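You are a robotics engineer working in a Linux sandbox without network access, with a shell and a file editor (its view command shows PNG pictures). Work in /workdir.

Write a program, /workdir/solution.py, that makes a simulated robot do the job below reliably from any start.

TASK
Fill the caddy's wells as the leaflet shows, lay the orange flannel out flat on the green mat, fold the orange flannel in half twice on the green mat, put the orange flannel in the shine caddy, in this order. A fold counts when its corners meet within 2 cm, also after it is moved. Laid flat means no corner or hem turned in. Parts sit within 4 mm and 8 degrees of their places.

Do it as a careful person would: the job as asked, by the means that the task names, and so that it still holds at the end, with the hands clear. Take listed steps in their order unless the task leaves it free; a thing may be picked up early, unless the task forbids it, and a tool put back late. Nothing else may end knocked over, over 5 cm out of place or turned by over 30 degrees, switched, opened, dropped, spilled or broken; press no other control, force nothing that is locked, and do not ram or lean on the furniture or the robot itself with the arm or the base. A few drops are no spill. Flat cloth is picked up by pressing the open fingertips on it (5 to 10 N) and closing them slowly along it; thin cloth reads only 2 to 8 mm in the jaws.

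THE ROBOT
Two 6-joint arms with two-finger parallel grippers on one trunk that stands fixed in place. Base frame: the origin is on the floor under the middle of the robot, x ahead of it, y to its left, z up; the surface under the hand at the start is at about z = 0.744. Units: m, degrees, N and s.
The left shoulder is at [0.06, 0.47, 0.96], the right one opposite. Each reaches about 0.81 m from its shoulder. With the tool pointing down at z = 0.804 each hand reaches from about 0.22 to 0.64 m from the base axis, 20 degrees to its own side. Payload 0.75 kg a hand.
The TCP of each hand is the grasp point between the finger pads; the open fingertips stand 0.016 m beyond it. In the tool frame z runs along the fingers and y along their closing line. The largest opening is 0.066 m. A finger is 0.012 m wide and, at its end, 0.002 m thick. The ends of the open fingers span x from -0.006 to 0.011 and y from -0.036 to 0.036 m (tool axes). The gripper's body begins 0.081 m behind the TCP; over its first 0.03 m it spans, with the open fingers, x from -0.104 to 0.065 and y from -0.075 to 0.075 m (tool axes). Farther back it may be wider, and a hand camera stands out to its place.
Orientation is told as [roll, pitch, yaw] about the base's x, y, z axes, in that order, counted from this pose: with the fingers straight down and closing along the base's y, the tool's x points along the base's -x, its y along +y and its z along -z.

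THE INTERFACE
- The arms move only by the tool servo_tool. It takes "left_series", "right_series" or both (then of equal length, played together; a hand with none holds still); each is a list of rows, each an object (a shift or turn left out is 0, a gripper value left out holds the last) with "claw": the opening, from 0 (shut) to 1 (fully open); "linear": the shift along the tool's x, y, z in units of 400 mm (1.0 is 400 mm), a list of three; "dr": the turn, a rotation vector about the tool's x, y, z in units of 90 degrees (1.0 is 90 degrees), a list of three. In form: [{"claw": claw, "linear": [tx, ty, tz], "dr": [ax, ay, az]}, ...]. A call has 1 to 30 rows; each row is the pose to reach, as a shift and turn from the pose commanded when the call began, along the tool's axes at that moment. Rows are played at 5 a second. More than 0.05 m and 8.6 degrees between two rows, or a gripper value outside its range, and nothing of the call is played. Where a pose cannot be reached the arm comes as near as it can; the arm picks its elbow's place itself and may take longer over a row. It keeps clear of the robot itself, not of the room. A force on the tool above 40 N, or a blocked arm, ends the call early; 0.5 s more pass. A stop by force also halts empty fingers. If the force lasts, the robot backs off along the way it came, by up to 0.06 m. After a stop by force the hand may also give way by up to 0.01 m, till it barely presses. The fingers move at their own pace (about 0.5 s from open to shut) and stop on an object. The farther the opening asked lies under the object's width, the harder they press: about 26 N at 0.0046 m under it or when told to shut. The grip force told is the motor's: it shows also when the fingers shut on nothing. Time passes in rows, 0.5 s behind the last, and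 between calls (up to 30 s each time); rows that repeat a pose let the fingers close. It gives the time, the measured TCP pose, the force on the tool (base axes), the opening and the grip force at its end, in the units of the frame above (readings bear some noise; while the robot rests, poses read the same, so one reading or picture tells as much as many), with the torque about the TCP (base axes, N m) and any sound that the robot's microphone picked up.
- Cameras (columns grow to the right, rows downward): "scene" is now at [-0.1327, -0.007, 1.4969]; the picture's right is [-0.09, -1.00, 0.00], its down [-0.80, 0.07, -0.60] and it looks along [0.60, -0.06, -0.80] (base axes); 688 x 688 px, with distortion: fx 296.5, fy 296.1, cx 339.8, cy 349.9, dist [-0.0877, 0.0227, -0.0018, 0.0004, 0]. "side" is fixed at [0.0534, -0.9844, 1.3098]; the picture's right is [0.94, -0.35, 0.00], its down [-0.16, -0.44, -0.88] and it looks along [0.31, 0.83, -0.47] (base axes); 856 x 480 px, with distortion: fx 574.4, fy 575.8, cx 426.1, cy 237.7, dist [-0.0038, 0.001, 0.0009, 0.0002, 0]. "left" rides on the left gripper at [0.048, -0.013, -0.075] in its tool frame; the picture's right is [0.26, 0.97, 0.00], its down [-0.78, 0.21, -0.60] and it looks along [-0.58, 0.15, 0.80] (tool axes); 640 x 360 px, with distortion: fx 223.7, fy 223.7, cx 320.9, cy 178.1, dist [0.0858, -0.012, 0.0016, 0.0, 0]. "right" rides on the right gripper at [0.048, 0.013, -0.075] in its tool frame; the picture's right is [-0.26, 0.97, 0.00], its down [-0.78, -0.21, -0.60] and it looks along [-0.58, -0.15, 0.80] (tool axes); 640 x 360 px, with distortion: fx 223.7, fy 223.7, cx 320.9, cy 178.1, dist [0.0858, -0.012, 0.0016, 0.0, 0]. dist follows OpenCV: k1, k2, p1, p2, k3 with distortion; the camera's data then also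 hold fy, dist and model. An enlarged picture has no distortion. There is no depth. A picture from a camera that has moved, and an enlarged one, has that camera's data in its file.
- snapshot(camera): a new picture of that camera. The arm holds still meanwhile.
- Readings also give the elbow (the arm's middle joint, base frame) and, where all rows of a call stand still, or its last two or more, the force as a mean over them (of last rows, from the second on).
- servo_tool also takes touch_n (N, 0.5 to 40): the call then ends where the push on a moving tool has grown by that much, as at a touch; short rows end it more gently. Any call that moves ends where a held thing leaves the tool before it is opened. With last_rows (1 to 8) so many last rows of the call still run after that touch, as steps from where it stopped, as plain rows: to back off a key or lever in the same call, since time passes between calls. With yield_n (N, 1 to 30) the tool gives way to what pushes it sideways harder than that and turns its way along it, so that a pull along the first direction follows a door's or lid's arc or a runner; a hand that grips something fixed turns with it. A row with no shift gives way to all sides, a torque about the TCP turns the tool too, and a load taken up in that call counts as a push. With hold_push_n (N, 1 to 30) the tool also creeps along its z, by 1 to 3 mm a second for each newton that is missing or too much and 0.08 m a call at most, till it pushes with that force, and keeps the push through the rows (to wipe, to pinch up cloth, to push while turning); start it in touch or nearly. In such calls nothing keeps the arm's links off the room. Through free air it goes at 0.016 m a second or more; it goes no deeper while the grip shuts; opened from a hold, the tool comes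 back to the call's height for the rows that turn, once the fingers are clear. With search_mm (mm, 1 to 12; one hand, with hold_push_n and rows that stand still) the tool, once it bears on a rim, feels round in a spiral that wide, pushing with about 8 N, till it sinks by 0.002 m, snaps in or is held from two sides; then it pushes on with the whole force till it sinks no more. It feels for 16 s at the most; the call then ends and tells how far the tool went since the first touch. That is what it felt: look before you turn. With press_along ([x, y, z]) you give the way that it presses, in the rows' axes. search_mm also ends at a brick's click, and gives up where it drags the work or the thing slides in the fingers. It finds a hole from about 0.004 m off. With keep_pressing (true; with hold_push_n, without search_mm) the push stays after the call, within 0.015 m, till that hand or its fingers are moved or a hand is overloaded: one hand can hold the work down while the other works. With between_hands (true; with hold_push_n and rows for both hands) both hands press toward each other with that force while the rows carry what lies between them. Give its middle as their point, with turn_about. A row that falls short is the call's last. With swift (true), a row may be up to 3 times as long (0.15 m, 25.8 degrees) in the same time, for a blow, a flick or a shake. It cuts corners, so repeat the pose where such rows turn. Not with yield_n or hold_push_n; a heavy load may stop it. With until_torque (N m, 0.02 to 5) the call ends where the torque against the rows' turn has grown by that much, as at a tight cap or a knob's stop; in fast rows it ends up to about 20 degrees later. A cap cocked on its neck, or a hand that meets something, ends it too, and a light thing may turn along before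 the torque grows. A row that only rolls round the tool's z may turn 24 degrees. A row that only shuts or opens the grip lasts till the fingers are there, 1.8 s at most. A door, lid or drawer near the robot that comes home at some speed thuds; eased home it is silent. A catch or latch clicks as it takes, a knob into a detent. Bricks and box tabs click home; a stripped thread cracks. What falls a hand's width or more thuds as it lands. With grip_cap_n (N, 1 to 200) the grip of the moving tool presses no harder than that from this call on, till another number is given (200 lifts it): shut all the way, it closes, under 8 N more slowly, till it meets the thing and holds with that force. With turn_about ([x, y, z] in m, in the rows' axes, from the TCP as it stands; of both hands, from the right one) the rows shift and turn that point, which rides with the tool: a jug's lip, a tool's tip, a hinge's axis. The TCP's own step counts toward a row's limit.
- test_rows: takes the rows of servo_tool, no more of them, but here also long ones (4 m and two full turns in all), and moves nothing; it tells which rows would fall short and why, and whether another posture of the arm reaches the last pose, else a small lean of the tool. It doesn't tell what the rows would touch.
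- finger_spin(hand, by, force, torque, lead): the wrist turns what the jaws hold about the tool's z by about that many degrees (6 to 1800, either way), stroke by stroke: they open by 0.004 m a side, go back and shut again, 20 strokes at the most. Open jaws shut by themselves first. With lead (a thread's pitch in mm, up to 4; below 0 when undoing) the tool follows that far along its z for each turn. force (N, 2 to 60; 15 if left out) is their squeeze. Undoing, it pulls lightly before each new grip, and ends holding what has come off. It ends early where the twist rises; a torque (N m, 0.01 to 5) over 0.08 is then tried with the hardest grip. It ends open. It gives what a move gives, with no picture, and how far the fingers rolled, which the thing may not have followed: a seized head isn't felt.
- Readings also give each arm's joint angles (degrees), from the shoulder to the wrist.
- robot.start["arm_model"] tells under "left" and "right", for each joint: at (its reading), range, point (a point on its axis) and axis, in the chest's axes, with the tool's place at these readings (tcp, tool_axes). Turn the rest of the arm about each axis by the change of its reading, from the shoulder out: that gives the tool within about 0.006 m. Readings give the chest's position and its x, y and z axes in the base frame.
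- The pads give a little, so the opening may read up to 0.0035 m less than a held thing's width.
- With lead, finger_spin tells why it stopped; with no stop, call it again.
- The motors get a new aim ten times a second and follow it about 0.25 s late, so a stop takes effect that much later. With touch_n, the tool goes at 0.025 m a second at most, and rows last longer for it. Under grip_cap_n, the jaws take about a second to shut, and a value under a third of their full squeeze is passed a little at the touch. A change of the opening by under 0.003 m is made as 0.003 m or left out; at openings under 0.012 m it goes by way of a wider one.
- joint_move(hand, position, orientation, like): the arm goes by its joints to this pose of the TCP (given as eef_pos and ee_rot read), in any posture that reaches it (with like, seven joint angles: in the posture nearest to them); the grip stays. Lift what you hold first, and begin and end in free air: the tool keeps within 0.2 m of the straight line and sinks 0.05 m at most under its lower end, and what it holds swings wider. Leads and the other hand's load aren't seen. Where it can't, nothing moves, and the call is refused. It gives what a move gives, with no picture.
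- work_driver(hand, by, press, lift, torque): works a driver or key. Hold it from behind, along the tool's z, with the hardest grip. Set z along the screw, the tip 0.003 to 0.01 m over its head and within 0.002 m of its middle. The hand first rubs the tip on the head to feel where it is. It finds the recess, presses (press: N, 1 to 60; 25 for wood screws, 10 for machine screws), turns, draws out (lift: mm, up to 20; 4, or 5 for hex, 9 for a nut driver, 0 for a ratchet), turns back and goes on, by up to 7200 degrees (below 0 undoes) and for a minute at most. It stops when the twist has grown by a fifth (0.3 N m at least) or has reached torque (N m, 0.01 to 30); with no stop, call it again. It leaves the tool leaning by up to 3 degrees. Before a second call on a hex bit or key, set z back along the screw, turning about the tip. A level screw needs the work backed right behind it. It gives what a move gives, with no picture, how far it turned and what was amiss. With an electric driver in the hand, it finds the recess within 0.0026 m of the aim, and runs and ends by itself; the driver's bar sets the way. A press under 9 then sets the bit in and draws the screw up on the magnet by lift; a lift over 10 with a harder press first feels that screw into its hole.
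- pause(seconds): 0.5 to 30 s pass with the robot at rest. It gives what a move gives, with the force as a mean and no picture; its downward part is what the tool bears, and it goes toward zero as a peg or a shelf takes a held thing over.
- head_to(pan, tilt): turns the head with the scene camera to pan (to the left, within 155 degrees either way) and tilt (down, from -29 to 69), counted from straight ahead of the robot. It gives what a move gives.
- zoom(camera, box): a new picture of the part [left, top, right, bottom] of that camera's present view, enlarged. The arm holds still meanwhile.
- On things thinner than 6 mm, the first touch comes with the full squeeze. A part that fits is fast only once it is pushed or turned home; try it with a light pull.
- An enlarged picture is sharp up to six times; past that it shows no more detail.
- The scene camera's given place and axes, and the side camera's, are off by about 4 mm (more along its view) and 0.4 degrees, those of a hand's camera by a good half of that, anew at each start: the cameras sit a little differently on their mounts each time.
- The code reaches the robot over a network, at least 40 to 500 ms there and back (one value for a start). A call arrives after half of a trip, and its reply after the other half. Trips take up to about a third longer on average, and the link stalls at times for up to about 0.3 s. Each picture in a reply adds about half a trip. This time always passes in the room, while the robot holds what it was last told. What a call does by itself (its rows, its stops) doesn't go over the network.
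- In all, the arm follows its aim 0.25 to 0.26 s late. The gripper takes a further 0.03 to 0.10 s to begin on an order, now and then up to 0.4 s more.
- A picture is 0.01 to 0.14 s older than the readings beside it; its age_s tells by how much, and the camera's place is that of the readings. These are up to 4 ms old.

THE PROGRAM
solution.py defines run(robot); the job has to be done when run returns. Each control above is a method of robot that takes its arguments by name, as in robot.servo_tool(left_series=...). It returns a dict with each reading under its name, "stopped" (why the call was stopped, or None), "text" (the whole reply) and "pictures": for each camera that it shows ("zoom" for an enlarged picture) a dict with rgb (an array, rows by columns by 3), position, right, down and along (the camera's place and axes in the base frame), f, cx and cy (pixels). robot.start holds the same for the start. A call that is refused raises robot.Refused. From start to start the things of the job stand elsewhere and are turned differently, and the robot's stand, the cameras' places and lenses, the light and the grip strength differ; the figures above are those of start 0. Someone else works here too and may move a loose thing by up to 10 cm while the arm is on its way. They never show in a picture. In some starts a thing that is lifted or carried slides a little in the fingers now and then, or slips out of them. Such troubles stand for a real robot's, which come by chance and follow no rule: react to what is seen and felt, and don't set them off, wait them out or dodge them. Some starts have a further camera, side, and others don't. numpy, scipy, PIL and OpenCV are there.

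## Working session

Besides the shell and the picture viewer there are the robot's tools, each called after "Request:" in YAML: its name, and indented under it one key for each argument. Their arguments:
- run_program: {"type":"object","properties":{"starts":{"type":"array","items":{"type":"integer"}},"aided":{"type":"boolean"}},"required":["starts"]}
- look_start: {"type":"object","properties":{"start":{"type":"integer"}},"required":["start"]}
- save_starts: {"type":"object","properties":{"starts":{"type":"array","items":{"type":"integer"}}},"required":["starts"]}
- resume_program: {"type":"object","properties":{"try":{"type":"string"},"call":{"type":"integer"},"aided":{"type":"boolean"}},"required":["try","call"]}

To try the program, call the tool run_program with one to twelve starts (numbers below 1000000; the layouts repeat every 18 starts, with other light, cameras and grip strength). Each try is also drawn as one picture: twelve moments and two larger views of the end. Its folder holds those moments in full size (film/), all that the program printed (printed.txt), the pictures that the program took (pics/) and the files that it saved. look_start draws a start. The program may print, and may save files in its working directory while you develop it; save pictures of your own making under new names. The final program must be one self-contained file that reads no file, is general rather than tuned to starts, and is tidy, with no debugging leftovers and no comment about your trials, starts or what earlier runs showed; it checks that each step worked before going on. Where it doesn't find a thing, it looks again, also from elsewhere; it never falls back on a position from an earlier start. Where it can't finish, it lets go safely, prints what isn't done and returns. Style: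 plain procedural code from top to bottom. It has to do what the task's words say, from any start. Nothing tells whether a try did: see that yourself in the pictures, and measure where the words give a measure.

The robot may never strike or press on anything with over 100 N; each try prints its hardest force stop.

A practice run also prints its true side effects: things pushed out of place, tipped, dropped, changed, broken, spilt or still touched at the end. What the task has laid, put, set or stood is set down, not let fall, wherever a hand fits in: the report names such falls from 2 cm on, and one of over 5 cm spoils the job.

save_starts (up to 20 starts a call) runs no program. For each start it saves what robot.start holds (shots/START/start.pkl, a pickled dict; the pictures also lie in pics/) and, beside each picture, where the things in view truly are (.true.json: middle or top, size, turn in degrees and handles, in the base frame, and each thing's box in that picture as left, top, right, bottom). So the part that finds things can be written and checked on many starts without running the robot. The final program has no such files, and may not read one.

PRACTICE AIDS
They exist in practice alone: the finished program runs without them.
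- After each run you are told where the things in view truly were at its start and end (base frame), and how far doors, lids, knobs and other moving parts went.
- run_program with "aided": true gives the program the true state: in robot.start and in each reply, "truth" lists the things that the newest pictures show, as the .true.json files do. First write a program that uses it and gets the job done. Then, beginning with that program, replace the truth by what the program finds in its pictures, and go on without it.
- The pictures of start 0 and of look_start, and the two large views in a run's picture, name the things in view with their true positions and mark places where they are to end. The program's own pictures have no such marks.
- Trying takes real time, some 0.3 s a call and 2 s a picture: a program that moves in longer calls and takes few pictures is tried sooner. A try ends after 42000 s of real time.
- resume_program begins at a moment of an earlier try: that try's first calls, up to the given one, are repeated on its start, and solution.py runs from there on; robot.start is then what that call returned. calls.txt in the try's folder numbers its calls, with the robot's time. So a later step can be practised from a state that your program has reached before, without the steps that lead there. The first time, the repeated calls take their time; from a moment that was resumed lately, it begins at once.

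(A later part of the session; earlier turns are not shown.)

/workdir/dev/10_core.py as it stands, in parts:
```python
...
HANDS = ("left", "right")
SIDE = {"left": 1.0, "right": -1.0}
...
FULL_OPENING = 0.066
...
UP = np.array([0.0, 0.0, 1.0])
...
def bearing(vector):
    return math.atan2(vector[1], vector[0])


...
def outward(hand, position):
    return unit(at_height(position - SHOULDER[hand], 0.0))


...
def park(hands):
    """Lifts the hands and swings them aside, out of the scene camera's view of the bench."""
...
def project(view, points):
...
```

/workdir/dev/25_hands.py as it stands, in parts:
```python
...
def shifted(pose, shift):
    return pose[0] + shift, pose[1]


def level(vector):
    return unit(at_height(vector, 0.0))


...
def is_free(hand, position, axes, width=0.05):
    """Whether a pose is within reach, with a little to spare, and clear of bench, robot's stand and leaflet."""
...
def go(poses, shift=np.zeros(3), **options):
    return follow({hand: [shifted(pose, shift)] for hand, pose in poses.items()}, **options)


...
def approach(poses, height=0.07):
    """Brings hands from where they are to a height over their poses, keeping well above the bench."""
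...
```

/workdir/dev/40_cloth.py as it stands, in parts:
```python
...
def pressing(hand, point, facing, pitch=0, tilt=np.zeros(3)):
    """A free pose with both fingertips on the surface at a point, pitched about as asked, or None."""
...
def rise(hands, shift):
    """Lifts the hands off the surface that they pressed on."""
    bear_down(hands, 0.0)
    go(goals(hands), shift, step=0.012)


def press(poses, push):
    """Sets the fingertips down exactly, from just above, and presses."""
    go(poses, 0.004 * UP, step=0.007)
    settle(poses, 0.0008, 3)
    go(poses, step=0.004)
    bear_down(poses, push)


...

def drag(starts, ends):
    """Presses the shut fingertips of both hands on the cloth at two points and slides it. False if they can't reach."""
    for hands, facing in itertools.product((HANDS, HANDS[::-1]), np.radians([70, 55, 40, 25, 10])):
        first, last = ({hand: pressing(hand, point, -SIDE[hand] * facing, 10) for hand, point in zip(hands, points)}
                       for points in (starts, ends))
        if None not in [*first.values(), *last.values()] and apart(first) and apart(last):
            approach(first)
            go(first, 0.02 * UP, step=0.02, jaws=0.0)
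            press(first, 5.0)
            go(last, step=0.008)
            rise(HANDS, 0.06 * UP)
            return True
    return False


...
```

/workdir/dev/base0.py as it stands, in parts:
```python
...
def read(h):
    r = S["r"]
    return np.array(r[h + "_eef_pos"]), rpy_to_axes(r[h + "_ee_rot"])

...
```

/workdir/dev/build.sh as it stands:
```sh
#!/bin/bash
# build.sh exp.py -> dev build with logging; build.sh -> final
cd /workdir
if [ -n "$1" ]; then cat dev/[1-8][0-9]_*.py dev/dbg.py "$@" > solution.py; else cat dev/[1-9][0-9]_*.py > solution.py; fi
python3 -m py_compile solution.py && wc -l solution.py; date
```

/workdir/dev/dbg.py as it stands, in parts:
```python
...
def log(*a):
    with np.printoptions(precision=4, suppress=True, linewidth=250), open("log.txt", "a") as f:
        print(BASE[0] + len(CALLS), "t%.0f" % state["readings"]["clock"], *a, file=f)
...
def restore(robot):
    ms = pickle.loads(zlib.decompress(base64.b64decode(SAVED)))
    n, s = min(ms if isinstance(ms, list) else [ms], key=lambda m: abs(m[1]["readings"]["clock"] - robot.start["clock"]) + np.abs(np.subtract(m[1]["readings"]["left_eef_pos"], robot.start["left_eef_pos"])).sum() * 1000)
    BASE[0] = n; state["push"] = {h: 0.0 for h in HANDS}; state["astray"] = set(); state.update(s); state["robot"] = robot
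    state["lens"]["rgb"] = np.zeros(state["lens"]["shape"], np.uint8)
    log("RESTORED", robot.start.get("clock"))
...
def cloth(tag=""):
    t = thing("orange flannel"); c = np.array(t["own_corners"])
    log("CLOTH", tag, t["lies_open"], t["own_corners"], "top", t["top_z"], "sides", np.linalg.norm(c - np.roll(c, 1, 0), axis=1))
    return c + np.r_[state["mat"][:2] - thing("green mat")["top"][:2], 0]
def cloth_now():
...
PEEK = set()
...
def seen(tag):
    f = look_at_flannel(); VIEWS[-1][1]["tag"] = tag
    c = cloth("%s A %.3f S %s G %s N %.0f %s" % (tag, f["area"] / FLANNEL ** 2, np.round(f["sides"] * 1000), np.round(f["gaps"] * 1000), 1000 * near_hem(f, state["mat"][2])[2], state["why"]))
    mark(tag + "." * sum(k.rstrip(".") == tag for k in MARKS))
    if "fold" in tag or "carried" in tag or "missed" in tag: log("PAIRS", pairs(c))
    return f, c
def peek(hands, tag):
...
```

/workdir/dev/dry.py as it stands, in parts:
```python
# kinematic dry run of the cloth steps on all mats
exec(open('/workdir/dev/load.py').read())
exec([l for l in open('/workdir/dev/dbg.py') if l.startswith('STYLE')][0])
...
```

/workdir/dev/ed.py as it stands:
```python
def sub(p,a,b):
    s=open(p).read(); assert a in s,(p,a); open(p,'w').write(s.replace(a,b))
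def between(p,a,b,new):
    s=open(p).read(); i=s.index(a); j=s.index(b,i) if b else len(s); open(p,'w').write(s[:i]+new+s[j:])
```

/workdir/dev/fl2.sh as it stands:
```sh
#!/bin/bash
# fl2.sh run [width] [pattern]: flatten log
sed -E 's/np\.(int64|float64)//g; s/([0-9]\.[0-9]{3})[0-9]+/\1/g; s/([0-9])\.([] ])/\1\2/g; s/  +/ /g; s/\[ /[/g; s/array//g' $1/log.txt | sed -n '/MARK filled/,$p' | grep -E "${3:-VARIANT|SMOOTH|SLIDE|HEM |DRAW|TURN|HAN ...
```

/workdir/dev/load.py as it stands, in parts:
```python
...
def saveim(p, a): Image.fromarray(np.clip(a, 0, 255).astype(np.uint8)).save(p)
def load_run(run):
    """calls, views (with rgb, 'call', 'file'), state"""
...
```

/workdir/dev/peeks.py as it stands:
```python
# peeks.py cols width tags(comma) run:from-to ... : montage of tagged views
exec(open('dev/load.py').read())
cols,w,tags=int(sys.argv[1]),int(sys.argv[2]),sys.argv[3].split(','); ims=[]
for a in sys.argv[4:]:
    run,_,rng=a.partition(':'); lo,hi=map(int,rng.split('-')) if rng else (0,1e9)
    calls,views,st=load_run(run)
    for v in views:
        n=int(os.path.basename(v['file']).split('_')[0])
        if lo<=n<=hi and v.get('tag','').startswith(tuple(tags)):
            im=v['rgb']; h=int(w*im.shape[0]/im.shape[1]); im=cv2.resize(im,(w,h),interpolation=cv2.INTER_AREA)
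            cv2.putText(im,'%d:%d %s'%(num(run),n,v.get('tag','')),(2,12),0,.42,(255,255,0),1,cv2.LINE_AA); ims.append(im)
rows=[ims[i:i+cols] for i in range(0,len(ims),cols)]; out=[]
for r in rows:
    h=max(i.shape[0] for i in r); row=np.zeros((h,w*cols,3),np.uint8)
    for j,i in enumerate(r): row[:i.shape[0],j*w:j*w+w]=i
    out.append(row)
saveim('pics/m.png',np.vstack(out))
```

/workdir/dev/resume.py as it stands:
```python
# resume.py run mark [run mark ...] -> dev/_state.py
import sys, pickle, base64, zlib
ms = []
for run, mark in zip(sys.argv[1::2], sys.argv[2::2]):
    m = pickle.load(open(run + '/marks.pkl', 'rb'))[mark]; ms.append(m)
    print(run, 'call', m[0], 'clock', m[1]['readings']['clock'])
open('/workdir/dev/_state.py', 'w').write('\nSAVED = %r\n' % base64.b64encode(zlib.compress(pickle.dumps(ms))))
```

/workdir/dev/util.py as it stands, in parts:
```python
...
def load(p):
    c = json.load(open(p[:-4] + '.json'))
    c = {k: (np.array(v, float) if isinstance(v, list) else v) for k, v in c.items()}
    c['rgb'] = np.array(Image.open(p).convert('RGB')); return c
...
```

View /workdir/pics/m.png

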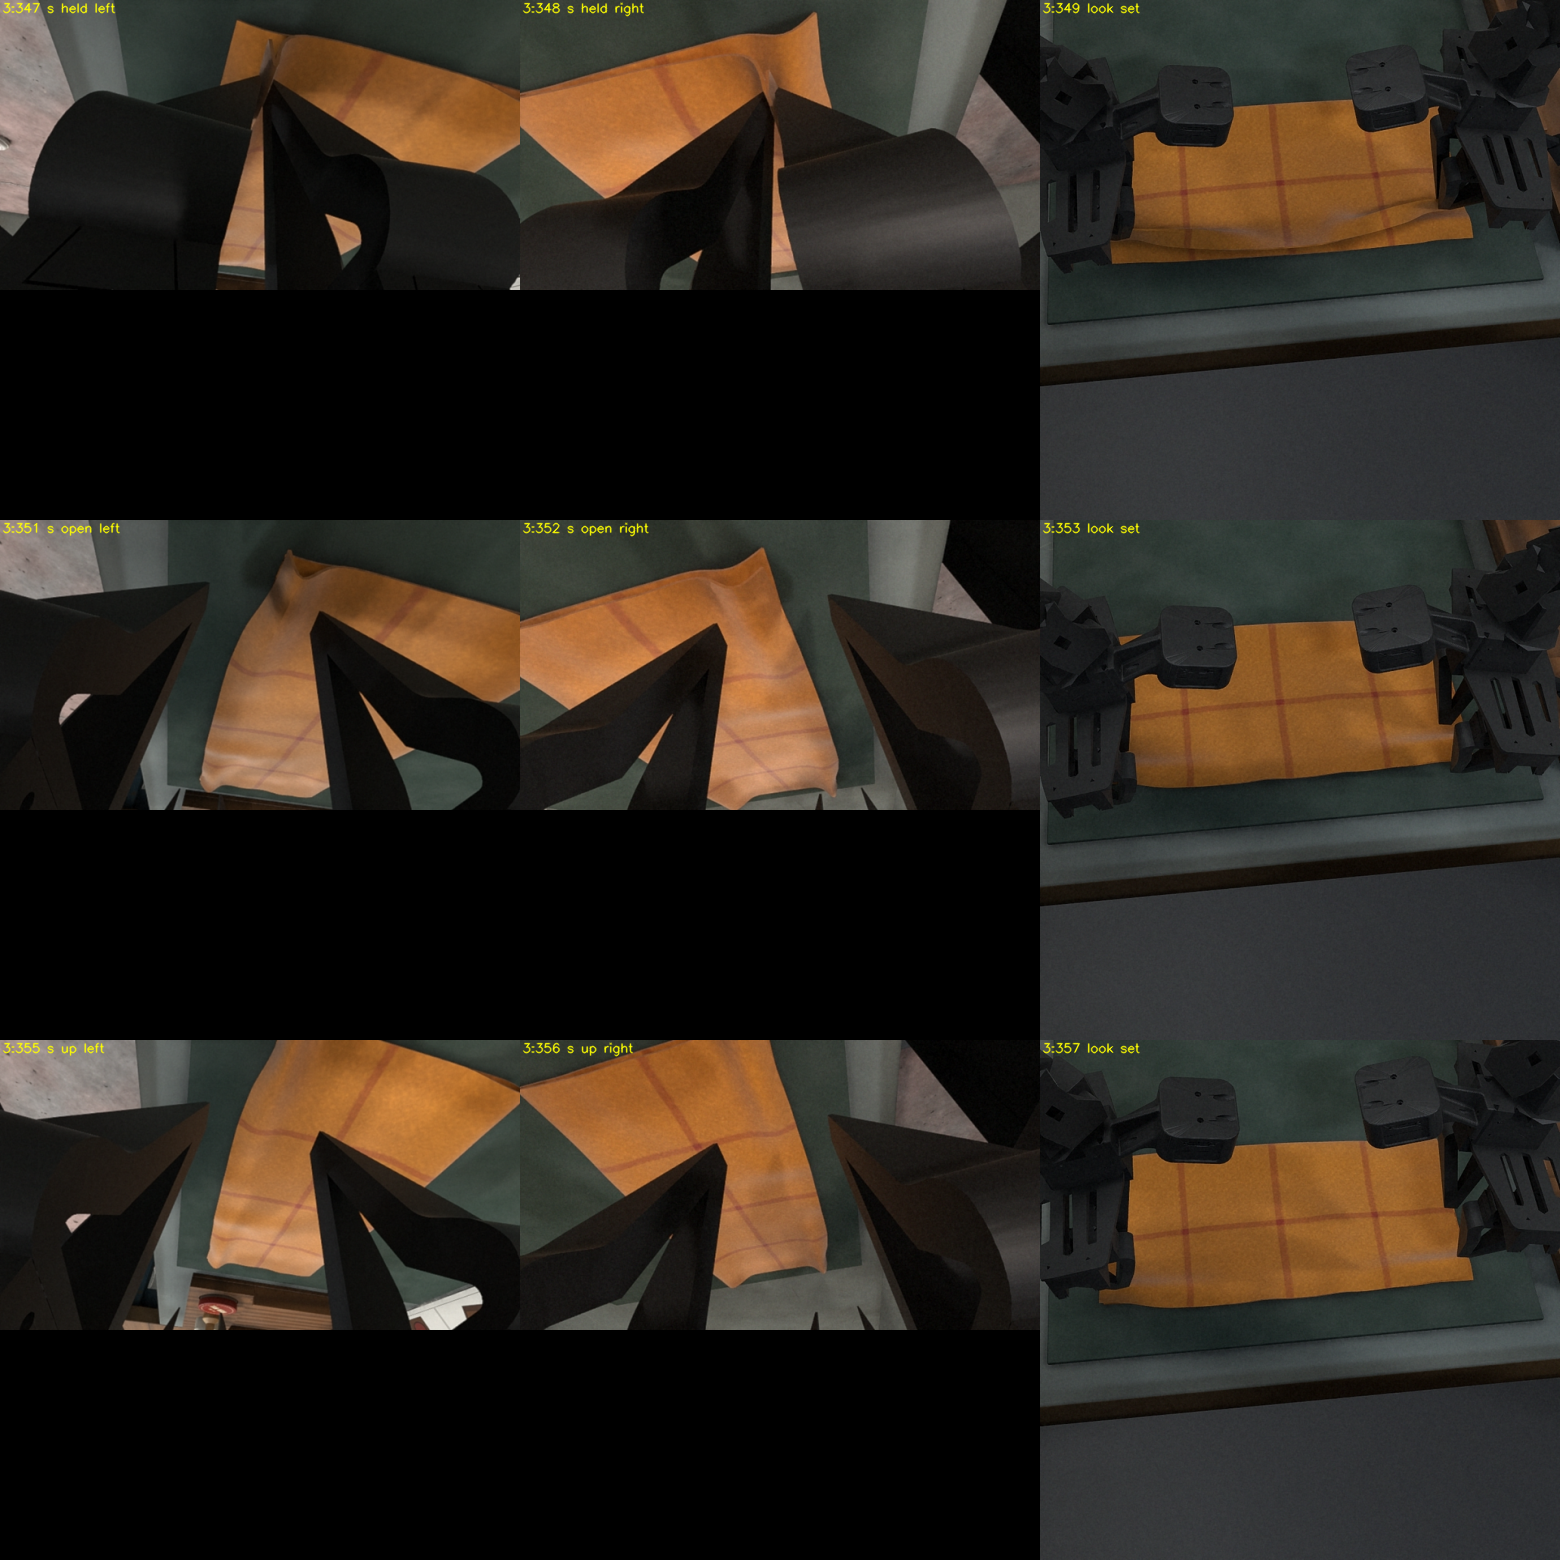

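```bash
cd /workdir && for s in 7 9 22; do echo "== $s"; dev/fl2.sh runs/076_start$s 100 "VARIANT|SLIDE|DRAW|TURN|HANG OUT|CLOTH (look (first|second))|SHORT|STOP|REFUS|FREE|FLAT" | cut -d' ' -f2- | paste -sd'|' | sed -E 's/FLAT\? /\n/g; s/FREE \[[^]]*\] flaw/F/g; s/(TURN|DRAW) ([a-z]+)( [0-9]+ [0-9]+ [0-9]+)? \[[^]]*\]/\1 \2\3/g' | cut -c1-170; done; python3 dev/peeks.py 9 210 "look round,look first" runs/076_start7 runs/076_start9 runs/076_start22
```

```text
== 7
VARIANT 0.018 (0.048, 2.0)|
dents 0.039 gaps 0.023 tucks 0.045|DRAW left 85 [0.334 -0.04 0.774 ]|
dents 0.024 gaps 0.033 tucks 0.040|TURN left 18 18 263 span 0.220|F 0.020|F 0.022|
dents 0.079 gaps 0.045 tucks 0.030|TURN left 18 18 270 span 0.230|F 0.016|F 0.015|
dents 0.006 gaps 0.020 tucks 0.004|TURN left 18 18 270 span 0.231|F 0.005|F 0.005|
dents 0.013 gaps 0.015 tucks 0.002|F 0.018|F 0.017|F 0.018|F 0.017|first_fold A 1.037 S [273 274 278 279] G [1 24 3 5] N 17 [17 2 10 -2 -3 -3 269] 0.94|
dents 0.009 gaps 0.024 tucks 0.003
== 9
VARIANT 0.018 (0.048, 2.0)|
dents 0.079 gaps 0.031 tucks 0.044|DRAW left 90 [0.335 -0.004 0.774 ]|
dents 0.016 gaps 0.033 tucks 0.016|TURN left 18 18 257 span 0.214|F 0.004|F 0.004|
dents 0.015 gaps 0.025 tucks 0.007|TURN left 18 18 269 span 0.230|F 0.019|F 0.020|
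dents 0.012 gaps 0.026 tucks 0.005|TURN left 18 18 267 span 0.227|F 0.011|F 0.011|
dents 0.014 gaps 0.022 tucks 0.007|TURN left 18 18 271 span 0.232|F 0.018|F 0.019|
dents 0.011 gaps 0.026 tucks 0.005|TURN left 18 18 267 span 0.225|F 0.020|F 0.013|
dents 0.015 gaps 0.023 tucks 0.008|TURN left 18 18 274 span 0.234|F 0.017|F 0.019|
dents 0.009 gaps 0.024 tucks 0.007|TURN left 18 18 269 span 0.227|F 0.016|F 0.012|
dents 0.014 gaps 0.015 tucks 0.032|TURN left 18 18 273 span 0.233|F 0.017|F 0.017
== 22
VARIANT 0.018 (0.048, 2.0)|
dents 0.079 gaps 0.041 tucks 0.046|DRAW left 16 [0.364 -0.04 0.774]|
dents 0.079 gaps 0.113 tucks 0.034|TURN left 18 18 252 span 0.205|STOP row 12 (left hand): the held thing left the tool; the commanded pose is now the measured on|
dents 0.020 gaps 0.020 tucks 0.044|DRAW right -48 [0.364 0.04 0.774]|
dents 0.020 gaps 0.020 tucks 0.039|TURN right 18 18 269 span 0.226|STOP row 2 (right hand): the held thing left the tool; the commanded pose is now the measured on|
dents 0.014 gaps 0.019 tucks 0.043|TURN left 18 18 191 span 0.151|F 0.099|F 0.053|
dents 0.027 gaps 0.028 tucks 0.022|HANG OUT right [0.586 -0.082 0.745]|
dents 0.079 gaps 0.271 tucks 0.046|TURN right 18 18 257 span 0.216|
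dents 0.079 gaps 0.084 tucks 0.040|DRAW right 30 [0.364 0.04 0.774]|
dents 0.013 gaps 0.018 tucks 0.044|TURN left 18 18 236 span 0.196|F 0.013|F 0.012
```

View /workdir/pics/m.png

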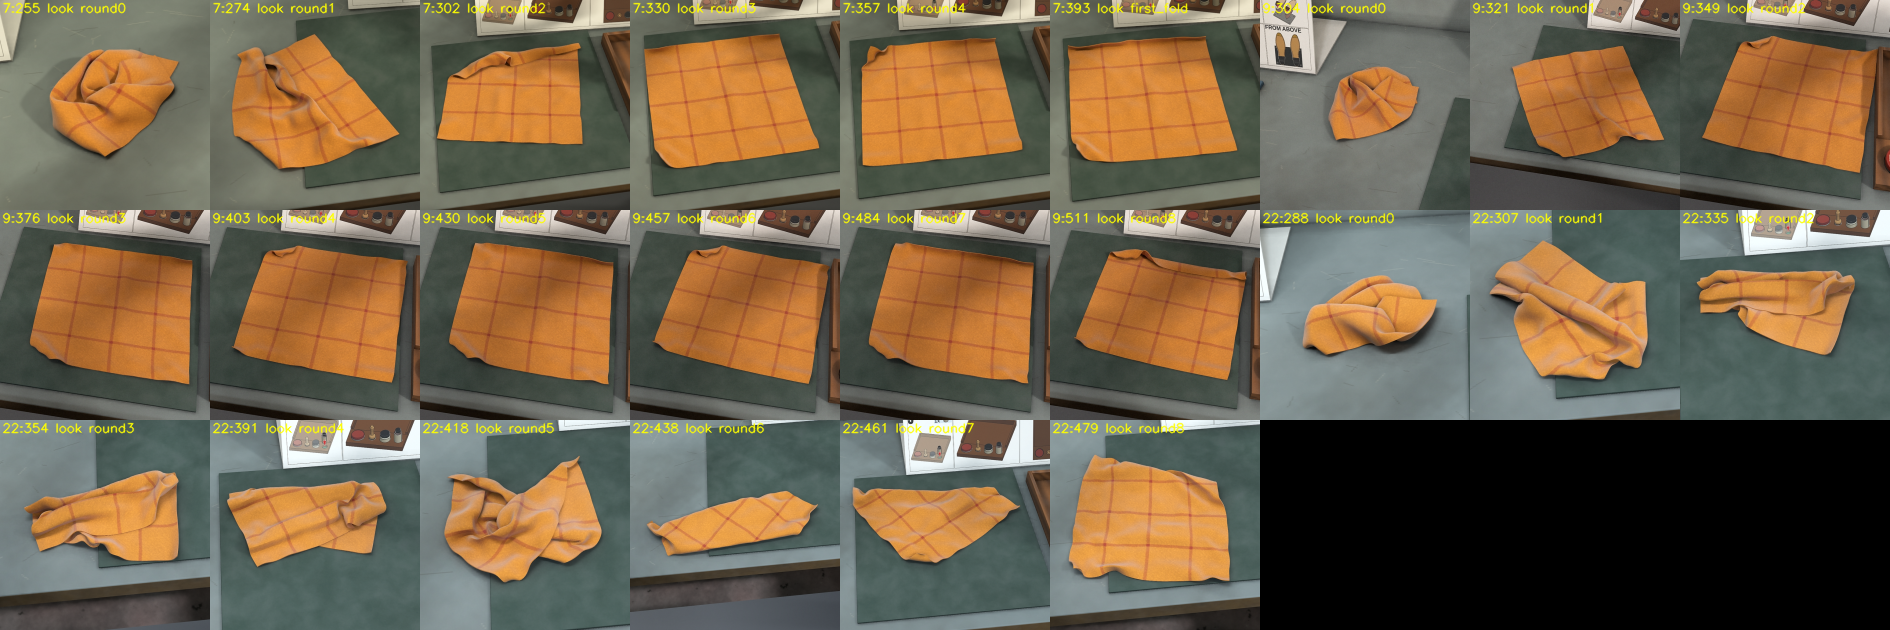

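```bash
cd /workdir && cat > dev/t71.py <<'EOF'
# t71.py out-size run:tag:corner ... : crops of scene zooms round a true corner (FL NL NR FR)
exec(open('dev/load.py').read())
import re, ast
ims=[]
for a in sys.argv[2:]:
    run,tag,which=a.split(':'); calls,views,st=load_run('runs/'+run)
    v=[v for v in views if v.get('tag','')=='look '+tag][0]
    c=np.array(v['truth']['orange flannel']['own_corners']); m=c.mean(0)
    d={'FL':(1,1),'NL':(-1,1),'NR':(-1,-1),'FR':(1,-1)}[which]
    p=c[np.argmax((c-m)[:,:2]@d)]; print(a,p, np.round(p-m,3))
    p=p+np.r_[st['mat'][:2]-np.array(v['truth']['green mat']['top'][:2]),0] if 'green mat' in v['truth'] else p
    u=project(v,np.array([p]))[0]; q=project(v,np.array([np.r_[p[:2]-0.015*np.array(d),0.75]]))[0].astype(int); r=70
    im=np.ascontiguousarray(np.pad(v['rgb'],((r,r),(r,r),(0,0)))[q[1]:q[1]+2*r,q[0]:q[0]+2*r]); s=int(sys.argv[1])
    im=cv2.resize(im,(s,s),interpolation=cv2.INTER_CUBIC); cv2.circle(im,tuple(((u-q+r)*s/2/r).astype(int)),4,(0,0,255),1)
    cv2.putText(im,a[4:],(2,12),0,.42,(255,255,0),1,cv2.LINE_AA); ims.append(im)
while len(ims)%5: ims.append(0*ims[0])
saveim('pics/m.png',np.vstack([np.hstack(ims[i:i+5]) for i in range(0,len(ims),5)]))
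EOF
python3 dev/t71.py 330 076_start7:round2:FL 076_start7:round2:NL 076_start7:round3:NL 076_start7:round4:FL 076_start7:first_fold:NL 076_start9:round1:NL 076_start9:round2:FL 076_start9:round3:NL 076_start9:round4:FL 076_start9:round5:NL
```

```text
076_start7:round2:FL [ 0.559 -0.08   0.746] [ 0.105  0.056 -0.003]
076_start7:round2:NL [0.375 0.044 0.748] [-0.08   0.18  -0.001]
076_start7:round3:NL [0.315 0.023 0.766] [-0.129  0.123  0.01 ]
076_start7:round4:FL [0.579 0.002 0.769] [0.132 0.117 0.013]
076_start7:first_fold:NL [0.339 0.025 0.767] [-0.116  0.129  0.01 ]
076_start9:round1:NL [0.29  0.144 0.745] [-0.132  0.046  0.001]
076_start9:round2:FL [0.561 0.095 0.747] [ 0.114  0.092 -0.005]
076_start9:round3:NL [0.343 0.14  0.745] [-0.109  0.111 -0.005]
076_start9:round4:FL [0.557 0.119 0.747] [ 0.11   0.104 -0.003]
076_start9:round5:NL [0.346 0.138 0.745] [-0.109  0.114 -0.004]
```

View /workdir/pics/m.png

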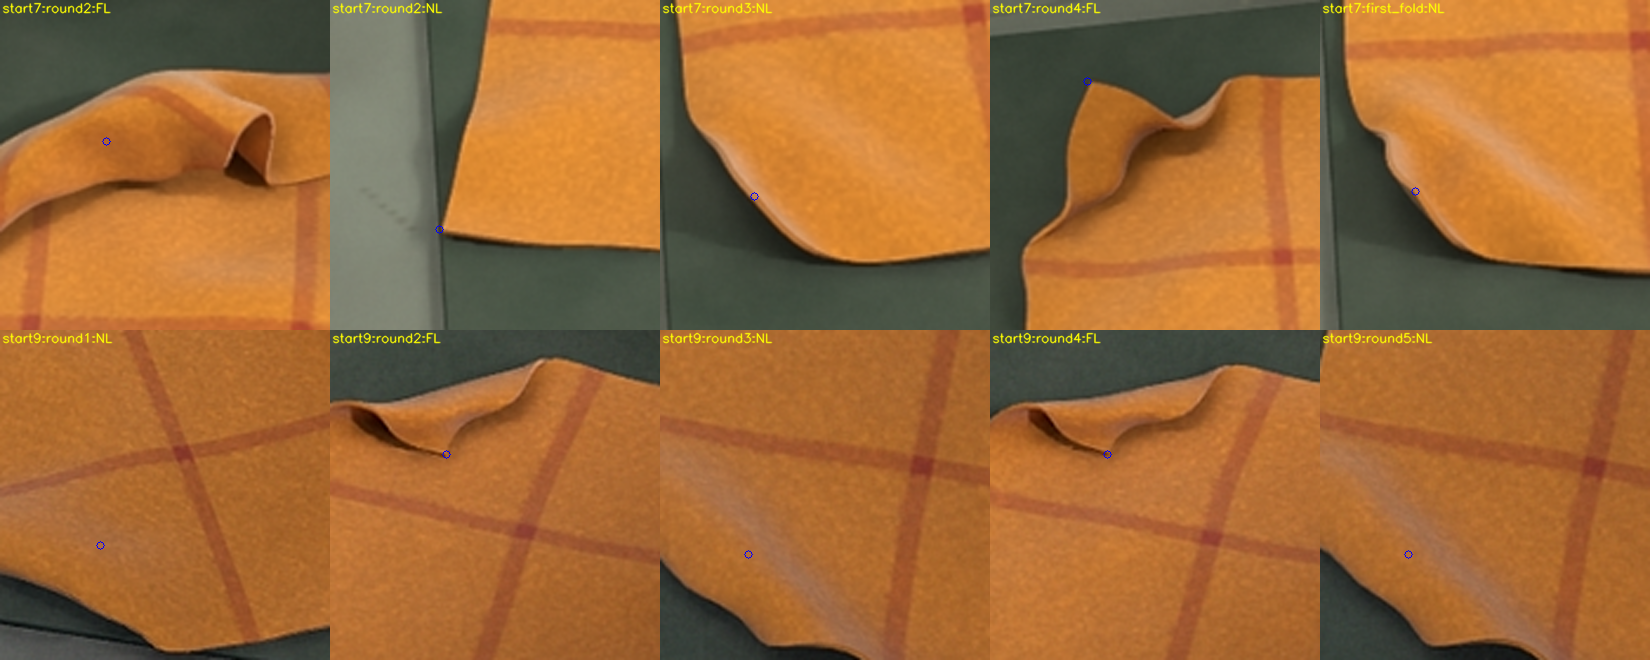

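```bash
cd /workdir
cat > /tmp/p.py <<'EOF'
exec(open('dev/ed.py').read())
sub('dev/40_cloth.py', 'def drag(starts, ends):', '''def smooth_corner(corner, middle):
    """One finger holds the cloth down while the other strokes outward over a corner. False if no hand reaches it."""
    way = level(corner - middle)
    point = corner - 0.08 * way
    for hand in sorted(HANDS, key=lambda hand: -SIDE[hand] * corner[1]):
        facing = bearing(way) + math.copysign(math.pi / 2, np.cross(way, outward(hand, point))[2])
        pose = pressing(hand, point, facing, 0, -1.5 * way)
        if pose is not None and is_free(hand, *shifted(pose, FULL_OPENING / 2 * way), FULL_OPENING):
            approach({hand: pose})
            go({hand: pose}, 0.03 * UP, step=0.02, jaws=0.0)
            press({hand: pose}, 6.0)
            peek([hand], "push")
            go({hand: pose}, FULL_OPENING / 2 * way, step=0.003, jaws=FULL_OPENING)
            peek([hand], "shut")
            rise([hand], 0.07 * UP)
            return True
    return False


def drag(starts, ends):''')
EOF
python3 /tmp/p.py; cat > dev/e47.py <<'EOF'

@guarded
def run(robot):
    restore(robot); PEEK.update(["push", "shut"])
    f = seen("look before")[0]
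    for corner in f["box"][np.argsort(-f["gaps"])[:2]]:
        log("SMOOTH", corner, smooth_corner(corner, f["box"].mean(0)))
        park(HANDS)
        seen("look after")
EOF
python3 dev/resume.py runs/076_start9 "look round2" runs/076_start7 "look round3"; dev/build.sh dev/_state.py dev/e47.py; grep -n "def tool_axes" -A8 dev/10_core.py; grep -n "def is_free" -A14 dev/25_hands.py
```

```text
runs/076_start9 call 310 clock 457.1
runs/076_start7 call 291 clock 410.4
2371 solution.py
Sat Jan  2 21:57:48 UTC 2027
146:def tool_axes(facing, lean=np.zeros(3)):
147-    """Fingers down with the camera looking along a bearing, then the tips swung toward lean (rad)."""
148-    return turn(np.cross(lean, UP)) @ turn(UP * facing) @ FINGERS_DOWN
149-
150-
151-def attitude(axes):
152-    """The facing and the lean of these tool axes."""
153-    lean = math.acos(min(-axes[2, 2], 1.0)) * unit(at_height(axes[:, 2], 0.0))
154-    return bearing(turn(np.cross(UP, lean)) @ -axes[:, 0]), lean
42:def is_free(hand, position, axes, width=0.05):
43-    """Whether a pose is within reach, with a little to spare, and clear of bench, robot's stand and leaflet."""
44-    if not within_reach(hand, position + 0.012 * outward(hand, position) - 0.01 * UP, axes):
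45-        return False
46-    fingers = [[x * (0.008 + 0.3 * rise), y * (width / 2 + 0.004 + 0.55 * rise), TIP - rise]
47-               for rise in np.arange(0.036, 0.08, 0.006) for x in (1, -1) for y in (1, -1)]
48-    shape = np.r_[HAND_HULL, fingers]
49-    aim = motor_aim(hand, readings_for(hand, position, axes), 0.0)
50-    hull = position + shape @ axes.T
51-    both = np.r_[hull, aim[0] + shape @ aim[1].T]
52-    beyond = to_frame(state["mat"], hull)[:, 0] - MAT_HALF - 0.5 * (hull[:, 2] - BENCH_Z)
53-    return bool(hull[:, 2].min() > MAT_Z + 0.006 and not np.any((both[:, 0] < PLATFORM_X) & (both[:, 2] < PLATFORM_Z + 0.005))
54-                and not np.any((beyond > 0) & (hull[:, 2] < 1.03) & (hull[:, 1] < state["mat"][1] + 0.13)))
55-
56-
```

Request:
resume_program:
  try: "076_start9"
  call: 310
  aided: true

```text
start 9: the program ran to its end; ended at 483 s after 18 calls; force stops 0; side effects: none; picture: runs/089_start9/film.png
truly, at the start (base frame, m): wax tin middle [0.348, 0.399, 0.753], turned 103.0 degrees; dauber middle [0.3, 0.301, 0.779], turned 110.0 degrees; cream jar middle [0.374, 0.479, 0.764], turned -29.0 degrees; edge dye bottle middle [0.424, 0.316, 0.777], turned 65.0 degrees; orange flannel middle [0.589, 0.411, 0.756], its own corners [[0.614, 0.402, 0.741], [0.597, 0.319, 0.741], [0.643, 0.329, 0.742], [0.491, 0.436, 0.741]], 34% lying open; green mat top [0.445, 0.065, 0.744], turned -90.0 degrees; caddy top [0.475, -0.26, 0.746], turned -90.0 degrees; shine caddy middle [0.435, -0.26, 0.756], turned -90.0 degrees; steel shank middle [0.38, 0.673, 0.76], turned 0.0 degrees; heel dowel middle [0.473, 0.675, 0.769], turned 0.0 degrees; heel dowel middle [0.518, 0.675, 0.769], turned 0.0 degrees; rubber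 top piece middle [0.344, 0.735, 0.762], turned 0.0 degrees
truly, at the end (base frame, m): wax tin middle [0.332, -0.176, 0.759], turned -11.0 degrees; dauber middle [0.331, -0.24, 0.785], turned 94.0 degrees; cream jar middle [0.333, -0.297, 0.77], turned -89.0 degrees; edge dye bottle middle [0.331, -0.354, 0.783], turned 48.0 degrees; orange flannel middle [0.414, 0.061, 0.745], its own corners [[0.291, 0.215, 0.748], [0.269, -0.06, 0.747], [0.542, -0.087, 0.748], [0.517, 0.146, 0.747]], 96% lying open; green mat top [0.445, 0.065, 0.744], turned -90.0 degrees; caddy top [0.475, -0.26, 0.746], turned -90.0 degrees; steel shank middle [0.38, 0.673, 0.76], turned 0.0 degrees; rubber top piece middle [0.344, 0.735, 0.762], turned 0.0 degrees; heel dowel middle [0.473, 0.675, 0.769], turned 0.0 degrees; cork filler middle [0.447, 0.736, 0.76], turned 0.0 degrees; dark heel lift middle [0.344, 0.823, 0.761], turned 0.0 degrees; toe half middle [0.478, -0.698, 0.761], turned 0.0 degrees; heel dowel middle [0.518, 0.675, 0.769], turned 0.0 degrees; toe half middle [0.477, -0.782, 0.761], turned 0.0 degrees; dark heel lift middle [0.444, 0.823, 0.761], turned 0.0 degrees
```

Request:
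resume_program:
  try: "076_start7"
  call: 291
  aided: true

```text
start 7: the program ran to its end; ended at 459 s after 34 calls; force stops 0; side effects: none; picture: runs/090_start7/film.png
truly, at the start (base frame, m): wax tin middle [0.327, 0.327, 0.753], turned 171.0 degrees; dauber middle [0.307, 0.157, 0.779], turned -72.0 degrees; cream jar middle [0.402, 0.125, 0.764], turned -127.0 degrees; edge dye bottle middle [0.305, 0.067, 0.777], turned -38.0 degrees; orange flannel middle [0.548, 0.2, 0.755], its own corners [[0.584, 0.195, 0.741], [0.605, 0.104, 0.741], [0.622, 0.14, 0.743], [0.471, 0.199, 0.741]], 32% lying open; green mat top [0.445, -0.135, 0.744], turned -90.0 degrees; caddy top [0.475, -0.46, 0.746], turned -90.0 degrees; shine caddy middle [0.435, -0.46, 0.756], turned -90.0 degrees; leaflet middle [0.724, -0.276, 0.873], turned -93.0 degrees
truly, at the end (base frame, m): wax tin middle [0.33, -0.378, 0.759], turned 97.0 degrees; dauber middle [0.33, -0.441, 0.785], turned -77.0 degrees; cream jar middle [0.331, -0.497, 0.77], turned 91.0 degrees; edge dye bottle middle [0.33, -0.555, 0.783], turned -168.0 degrees; orange flannel middle [0.447, -0.02, 0.745], its own corners [[0.561, 0.136, 0.749], [0.592, -0.135, 0.758], [0.331, -0.177, 0.745], [0.3, 0.085, 0.758]], 99% lying open; green mat top [0.445, -0.135, 0.744], turned -90.0 degrees; caddy top [0.474, -0.46, 0.746], turned -90.0 degrees; dark heel lift middle [0.344, 0.623, 0.761], turned 0.0 degrees; rubber top piece middle [0.344, 0.535, 0.762], turned 0.0 degrees; dark heel lift middle [0.444, 0.623, 0.761], turned 0.0 degrees; steel shank middle [0.38, 0.473, 0.76], turned 0.0 degrees; cork filler middle [0.447, 0.536, 0.76], turned 0.0 degrees; leather sole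 middle [0.445, 0.723, 0.768], turned 0.0 degrees; parts board middle [0.445, 0.615, 0.756], turned -90.0 degrees; heel dowel middle [0.473, 0.475, 0.769], turned 0.0 degrees; shine caddy middle [0.434, -0.46, 0.756], turned -90.0 degrees
```

```bash
cd /workdir && for r in runs/089_start9 runs/090_start7; do grep -E "SMOOTH|CLOTH|STOP|SHORT|Error|push|shut" $r/log.txt | sed -E 's/ sides.*//; s/ N [0-9]+ \[[^]]*\]//; s/  +/ /g' | cut -c1-220; done; python3 dev/peeks.py 7 260 "look before,look after,s " runs/089_start9 runs/090_start7
```

```text
312 t457 CLOTH look before A 1.021 S [271. 272. 275. 274.] G [25. 5. 1. 2.] 0.96 [[0.335, 0.162, 0.748], [0.311, -0.111, 0.747], [0.581, -0.134, 0.767], [0.561, 0.095, 0.747]] top 0.767
312 t457 SMOOTH [0.5986 0.1324 0.745 ] False
314 t457 CLOTH look after A 1.021 S [271. 273. 275. 274.] G [25. 5. 1. 2.] 0.96 [[0.335, 0.162, 0.748], [0.311, -0.111, 0.747], [0.581, -0.134, 0.767], [0.561, 0.095, 0.747]] top 0.767
320 t469 push left [0.3803 0.1001 0.7465] miss [ 1.3 -1.4 -1. ] lean 2 Fz 8.0 w 0.0 17.5
322 t472 shut left [0.3572 0.1275 0.7474] miss [-0.7 0.5 -0.1] lean 2 Fz -1.6 w 0.0657 0.2
325 t476 SMOOTH [0.3278 0.1631 0.745 ] True
328 t482 CLOTH look after A 1.018 S [270. 273. 278. 272.] G [27. 5. 1. 1.] 0.96 [[0.291, 0.215, 0.748], [0.269, -0.06, 0.747], [0.542, -0.087, 0.748], [0.517, 0.146, 0.747]] top 0.761
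293 t410 CLOTH look before A 1.057 S [276. 280. 275. 281.] G [ 3. 20. 1. 2.] 0.97 [[0.576, 0.045, 0.755], [0.575, -0.227, 0.758], [0.311, -0.24, 0.745], [0.315, 0.023, 0.766]] top 0.766
301 t424 push left [ 0.3604 -0.0114 0.7461] miss [-0.6 1.9 -1.4] lean 2 Fz 5.7 w 0.0 17.6
303 t427 shut left [0.3384 0.0127 0.7465] miss [ 1.5 3.4 -1. ] lean 2 Fz -0.7 w 0.0658 0.0
306 t430 SMOOTH [0.3025 0.0413 0.745 ] True
309 t436 CLOTH look after A 1.058 S [277. 282. 276. 277.] G [ 5. 15. 1. 3.] 0.98 [[0.533, 0.091, 0.747], [0.533, -0.182, 0.758], [0.271, -0.196, 0.745], [0.267, 0.072, 0.757]] top 0.759
317 t448 push left [ 0.5286 -0.0059 0.7495] miss [ 1.9 -0.7 0.6] lean 28 Fz 7.9 w 0.0 17.6
319 t451 shut left [0.5436 0.0119 0.7506] miss [-5.9 -6.6 1.7] lean 28 Fz 7.7 w 0.0655 0.1
322 t454 SMOOTH [0.5823 0.0523 0.745 ] True
325 t459 CLOTH look after A 1.053 S [276. 277. 271. 283.] G [ 2. 15. 1. 4.] 0.99 [[0.561, 0.136, 0.749], [0.592, -0.135, 0.758], [0.331, -0.177, 0.745], [0.3, 0.085, 0.758]] top 0.759
```

View /workdir/pics/m.png

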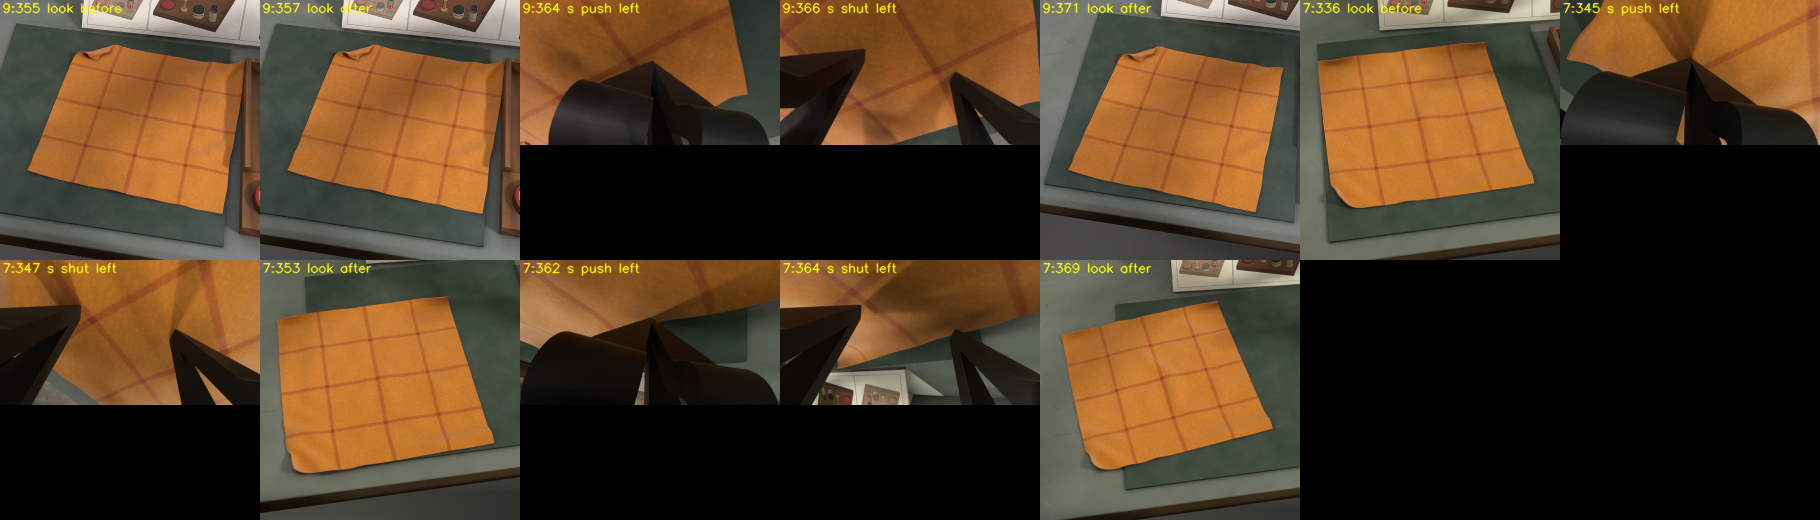

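```bash
cd /workdir && cat > /tmp/p.py <<'EOF'
exec(open('dev/ed.py').read())
between('dev/40_cloth.py', 'def smooth_corner', 'def drag(', '''def smooth_corner(corner, middle):
    """One finger holds the cloth down while the other strokes outward over a corner. False if no hand reaches it."""
    way = level(corner - middle)
    for pitch, hand in itertools.product((0, 14, 28), sorted(HANDS, key=lambda hand: -SIDE[hand] * corner[1])):
        facing = bearing(way) + math.copysign(math.pi / 2, np.cross(way, outward(hand, corner))[2])
        last = pressing(hand, corner - 0.047 * way, facing, pitch, 2.5 * way)
        first = last and shifted(last, -0.028 * way)
        if first and is_free(hand, *first):
            approach({hand: first})
            go({hand: first}, 0.03 * UP, step=0.02, jaws=FULL_OPENING - 0.056)
            press({hand: first}, 6.0)
            peek([hand], "push")
            go({hand: last}, 0.001 * UP, step=0.003, jaws=FULL_OPENING)
            peek([hand], "shut")
            rise([hand], 0.07 * UP)
            return True
    return False


''')
EOF
python3 /tmp/p.py; sed -i 's/\[:2\]\]:/[:1]]:/' dev/e47.py; dev/build.sh dev/_state.py dev/e47.py
```

```text
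2371 solution.py
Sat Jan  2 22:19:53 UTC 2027
```

Request:
resume_program:
  try: "076_start9"
  call: 310
  aided: true

```text
start 9: the program ran to its end; ended at 482 s after 18 calls; force stops 0; side effects: none; picture: runs/091_start9/film.png
truly, at the start (base frame, m): wax tin middle [0.348, 0.399, 0.753], turned 103.0 degrees; dauber middle [0.3, 0.301, 0.779], turned 110.0 degrees; cream jar middle [0.374, 0.479, 0.764], turned -29.0 degrees; edge dye bottle middle [0.424, 0.316, 0.777], turned 65.0 degrees; orange flannel middle [0.589, 0.411, 0.756], its own corners [[0.614, 0.402, 0.741], [0.597, 0.319, 0.741], [0.643, 0.329, 0.742], [0.491, 0.436, 0.741]], 34% lying open; green mat top [0.445, 0.065, 0.744], turned -90.0 degrees; caddy top [0.475, -0.26, 0.746], turned -90.0 degrees; shine caddy middle [0.435, -0.26, 0.756], turned -90.0 degrees; steel shank middle [0.38, 0.673, 0.76], turned 0.0 degrees; heel dowel middle [0.473, 0.675, 0.769], turned 0.0 degrees; heel dowel middle [0.518, 0.675, 0.769], turned 0.0 degrees; rubber top piece middle [0.344, 0.735, 0.762], turned 0.0 degrees
truly, at the end (base frame, m): wax tin middle [0.332, -0.176, 0.759], turned -11.0 degrees; dauber middle [0.331, -0.24, 0.785], turned 94.0 degrees; cream jar middle [0.333, -0.297, 0.77], turned -89.0 degrees; edge dye bottle middle [0.331, -0.354, 0.783], turned 48.0 degrees; orange flannel middle [0.458, 0.01, 0.746], its own corners [[0.335, 0.162, 0.748], [0.311, -0.111, 0.747], [0.581, -0.134, 0.767], [0.571, 0.104, 0.758]], 97% lying open; green mat top [0.445, 0.065, 0.744], turned -90.0 degrees; caddy top [0.475, -0.26, 0.746], turned -90.0 degrees; steel shank middle [0.38, 0.673, 0.76], turned 0.0 degrees; rubber top piece middle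 [0.344, 0.735, 0.762], turned 0.0 degrees; heel dowel middle [0.473, 0.675, 0.769], turned 0.0 degrees; cork filler middle [0.447, 0.736, 0.76], turned 0.0 degrees; dark heel lift middle [0.344, 0.823, 0.761], turned 0.0 degrees; toe half middle [0.478, -0.698, 0.761], turned 0.0 degrees; heel dowel middle [0.518, 0.675, 0.769], turned 0.0 degrees; toe half middle [0.477, -0.782, 0.761], turned 0.0 degrees; dark heel lift middle [0.444, 0.823, 0.761], turned 0.0 degrees
```

Request:
resume_program:
  try: "076_start7"
  call: 291
  aided: true

```text
start 7: the program ran to its end; ended at 436 s after 18 calls; force stops 0; side effects: none; picture: runs/092_start7/film.png
truly, at the start (base frame, m): wax tin middle [0.327, 0.327, 0.753], turned 171.0 degrees; dauber middle [0.307, 0.157, 0.779], turned -72.0 degrees; cream jar middle [0.402, 0.125, 0.764], turned -127.0 degrees; edge dye bottle middle [0.305, 0.067, 0.777], turned -38.0 degrees; orange flannel middle [0.548, 0.2, 0.755], its own corners [[0.584, 0.195, 0.741], [0.605, 0.104, 0.741], [0.622, 0.14, 0.743], [0.471, 0.199, 0.741]], 32% lying open; green mat top [0.445, -0.135, 0.744], turned -90.0 degrees; caddy top [0.475, -0.46, 0.746], turned -90.0 degrees; shine caddy middle [0.435, -0.46, 0.756], turned -90.0 degrees; leaflet middle [0.724, -0.276, 0.873], turned -93.0 degrees
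truly, at the end (base frame, m): wax tin middle [0.33, -0.378, 0.759], turned 97.0 degrees; dauber middle [0.33, -0.441, 0.785], turned -77.0 degrees; cream jar middle [0.331, -0.497, 0.77], turned 91.0 degrees; edge dye bottle middle [0.33, -0.555, 0.783], turned -168.0 degrees; orange flannel middle [0.446, -0.095, 0.746], its own corners [[0.578, 0.045, 0.754], [0.574, -0.227, 0.758], [0.312, -0.238, 0.745], [0.312, 0.031, 0.761]], 98% lying open; green mat top [0.445, -0.135, 0.744], turned -90.0 degrees; caddy top [0.474, -0.46, 0.746], turned -90.0 degrees; dark heel lift middle [0.344, 0.623, 0.761], turned 0.0 degrees; rubber top piece middle [0.344, 0.535, 0.762], turned 0.0 degrees; dark heel lift middle [0.444, 0.623, 0.761], turned 0.0 degrees; steel shank middle [0.38, 0.473, 0.76], turned 0.0 degrees; cork filler middle [0.447, 0.536, 0.76], turned 0.0 degrees; leather sole middle [0.445, 0.723, 0.768], turned 0.0 degrees; parts board middle [0.445, 0.615, 0.756], turned -90.0 degrees; heel dowel middle [0.473, 0.475, 0.769], turned 0.0 degrees; shine caddy middle [0.434, -0.46, 0.756], turned -90.0 degrees
```

```bash
cd /workdir && for r in runs/091_start9 runs/092_start7; do grep -E "SMOOTH|CLOTH|STOP|SHORT|Error|push|shut" $r/log.txt | sed -E 's/ sides.*//; s/ N [0-9]+ \[[^]]*\]//; s/  +/ /g' | cut -c1-220; done; python3 dev/peeks.py 6 280 "look after,s " runs/091_start9 runs/092_start7
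```

```text
312 t457 CLOTH look before A 1.021 S [271. 273. 275. 274.] G [25. 5. 1. 2.] 0.96 [[0.335, 0.162, 0.748], [0.311, -0.111, 0.747], [0.581, -0.134, 0.767], [0.561, 0.095, 0.747]] top 0.767
320 t470 push left [0.5416 0.0867 0.7481] miss [ 0.6 2.3 -0.1] lean 14 Fz 7.2 w 0.0102 0.0
322 t473 shut left [0.5578 0.0987 0.7494] miss [-4.7 -3.7 0.1] lean 14 Fz 6.7 w 0.066 0.3
325 t477 SMOOTH [0.5987 0.1324 0.745 ] True
328 t482 CLOTH look after A 1.031 S [268. 276. 276. 272.] G [15. 5. 1. 2.] 0.97 [[0.335, 0.162, 0.748], [0.311, -0.111, 0.747], [0.581, -0.134, 0.767], [0.571, 0.104, 0.758]] top 0.767
293 t410 CLOTH look before A 1.057 S [276. 280. 274. 281.] G [ 3. 20. 1. 2.] 0.97 [[0.576, 0.045, 0.755], [0.575, -0.227, 0.758], [0.311, -0.24, 0.745], [0.315, 0.023, 0.766]] top 0.766
301 t424 push left [ 0.357 -0.0101 0.746 ] miss [-0.4 -0.2 -1.5] lean 3 Fz 6.8 w 0.0101 0.0
303 t426 shut left [0.3384 0.0112 0.7477] miss [ 1.5 1.9 -0.8] lean 3 Fz -0.8 w 0.0658 0.1
306 t430 SMOOTH [0.3025 0.0412 0.745 ] True
309 t436 CLOTH look after A 1.060 S [276. 279. 277. 279.] G [ 2. 14. 1. 2.] 0.98 [[0.578, 0.045, 0.754], [0.574, -0.227, 0.758], [0.312, -0.238, 0.745], [0.312, 0.031, 0.761]] top 0.761
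```

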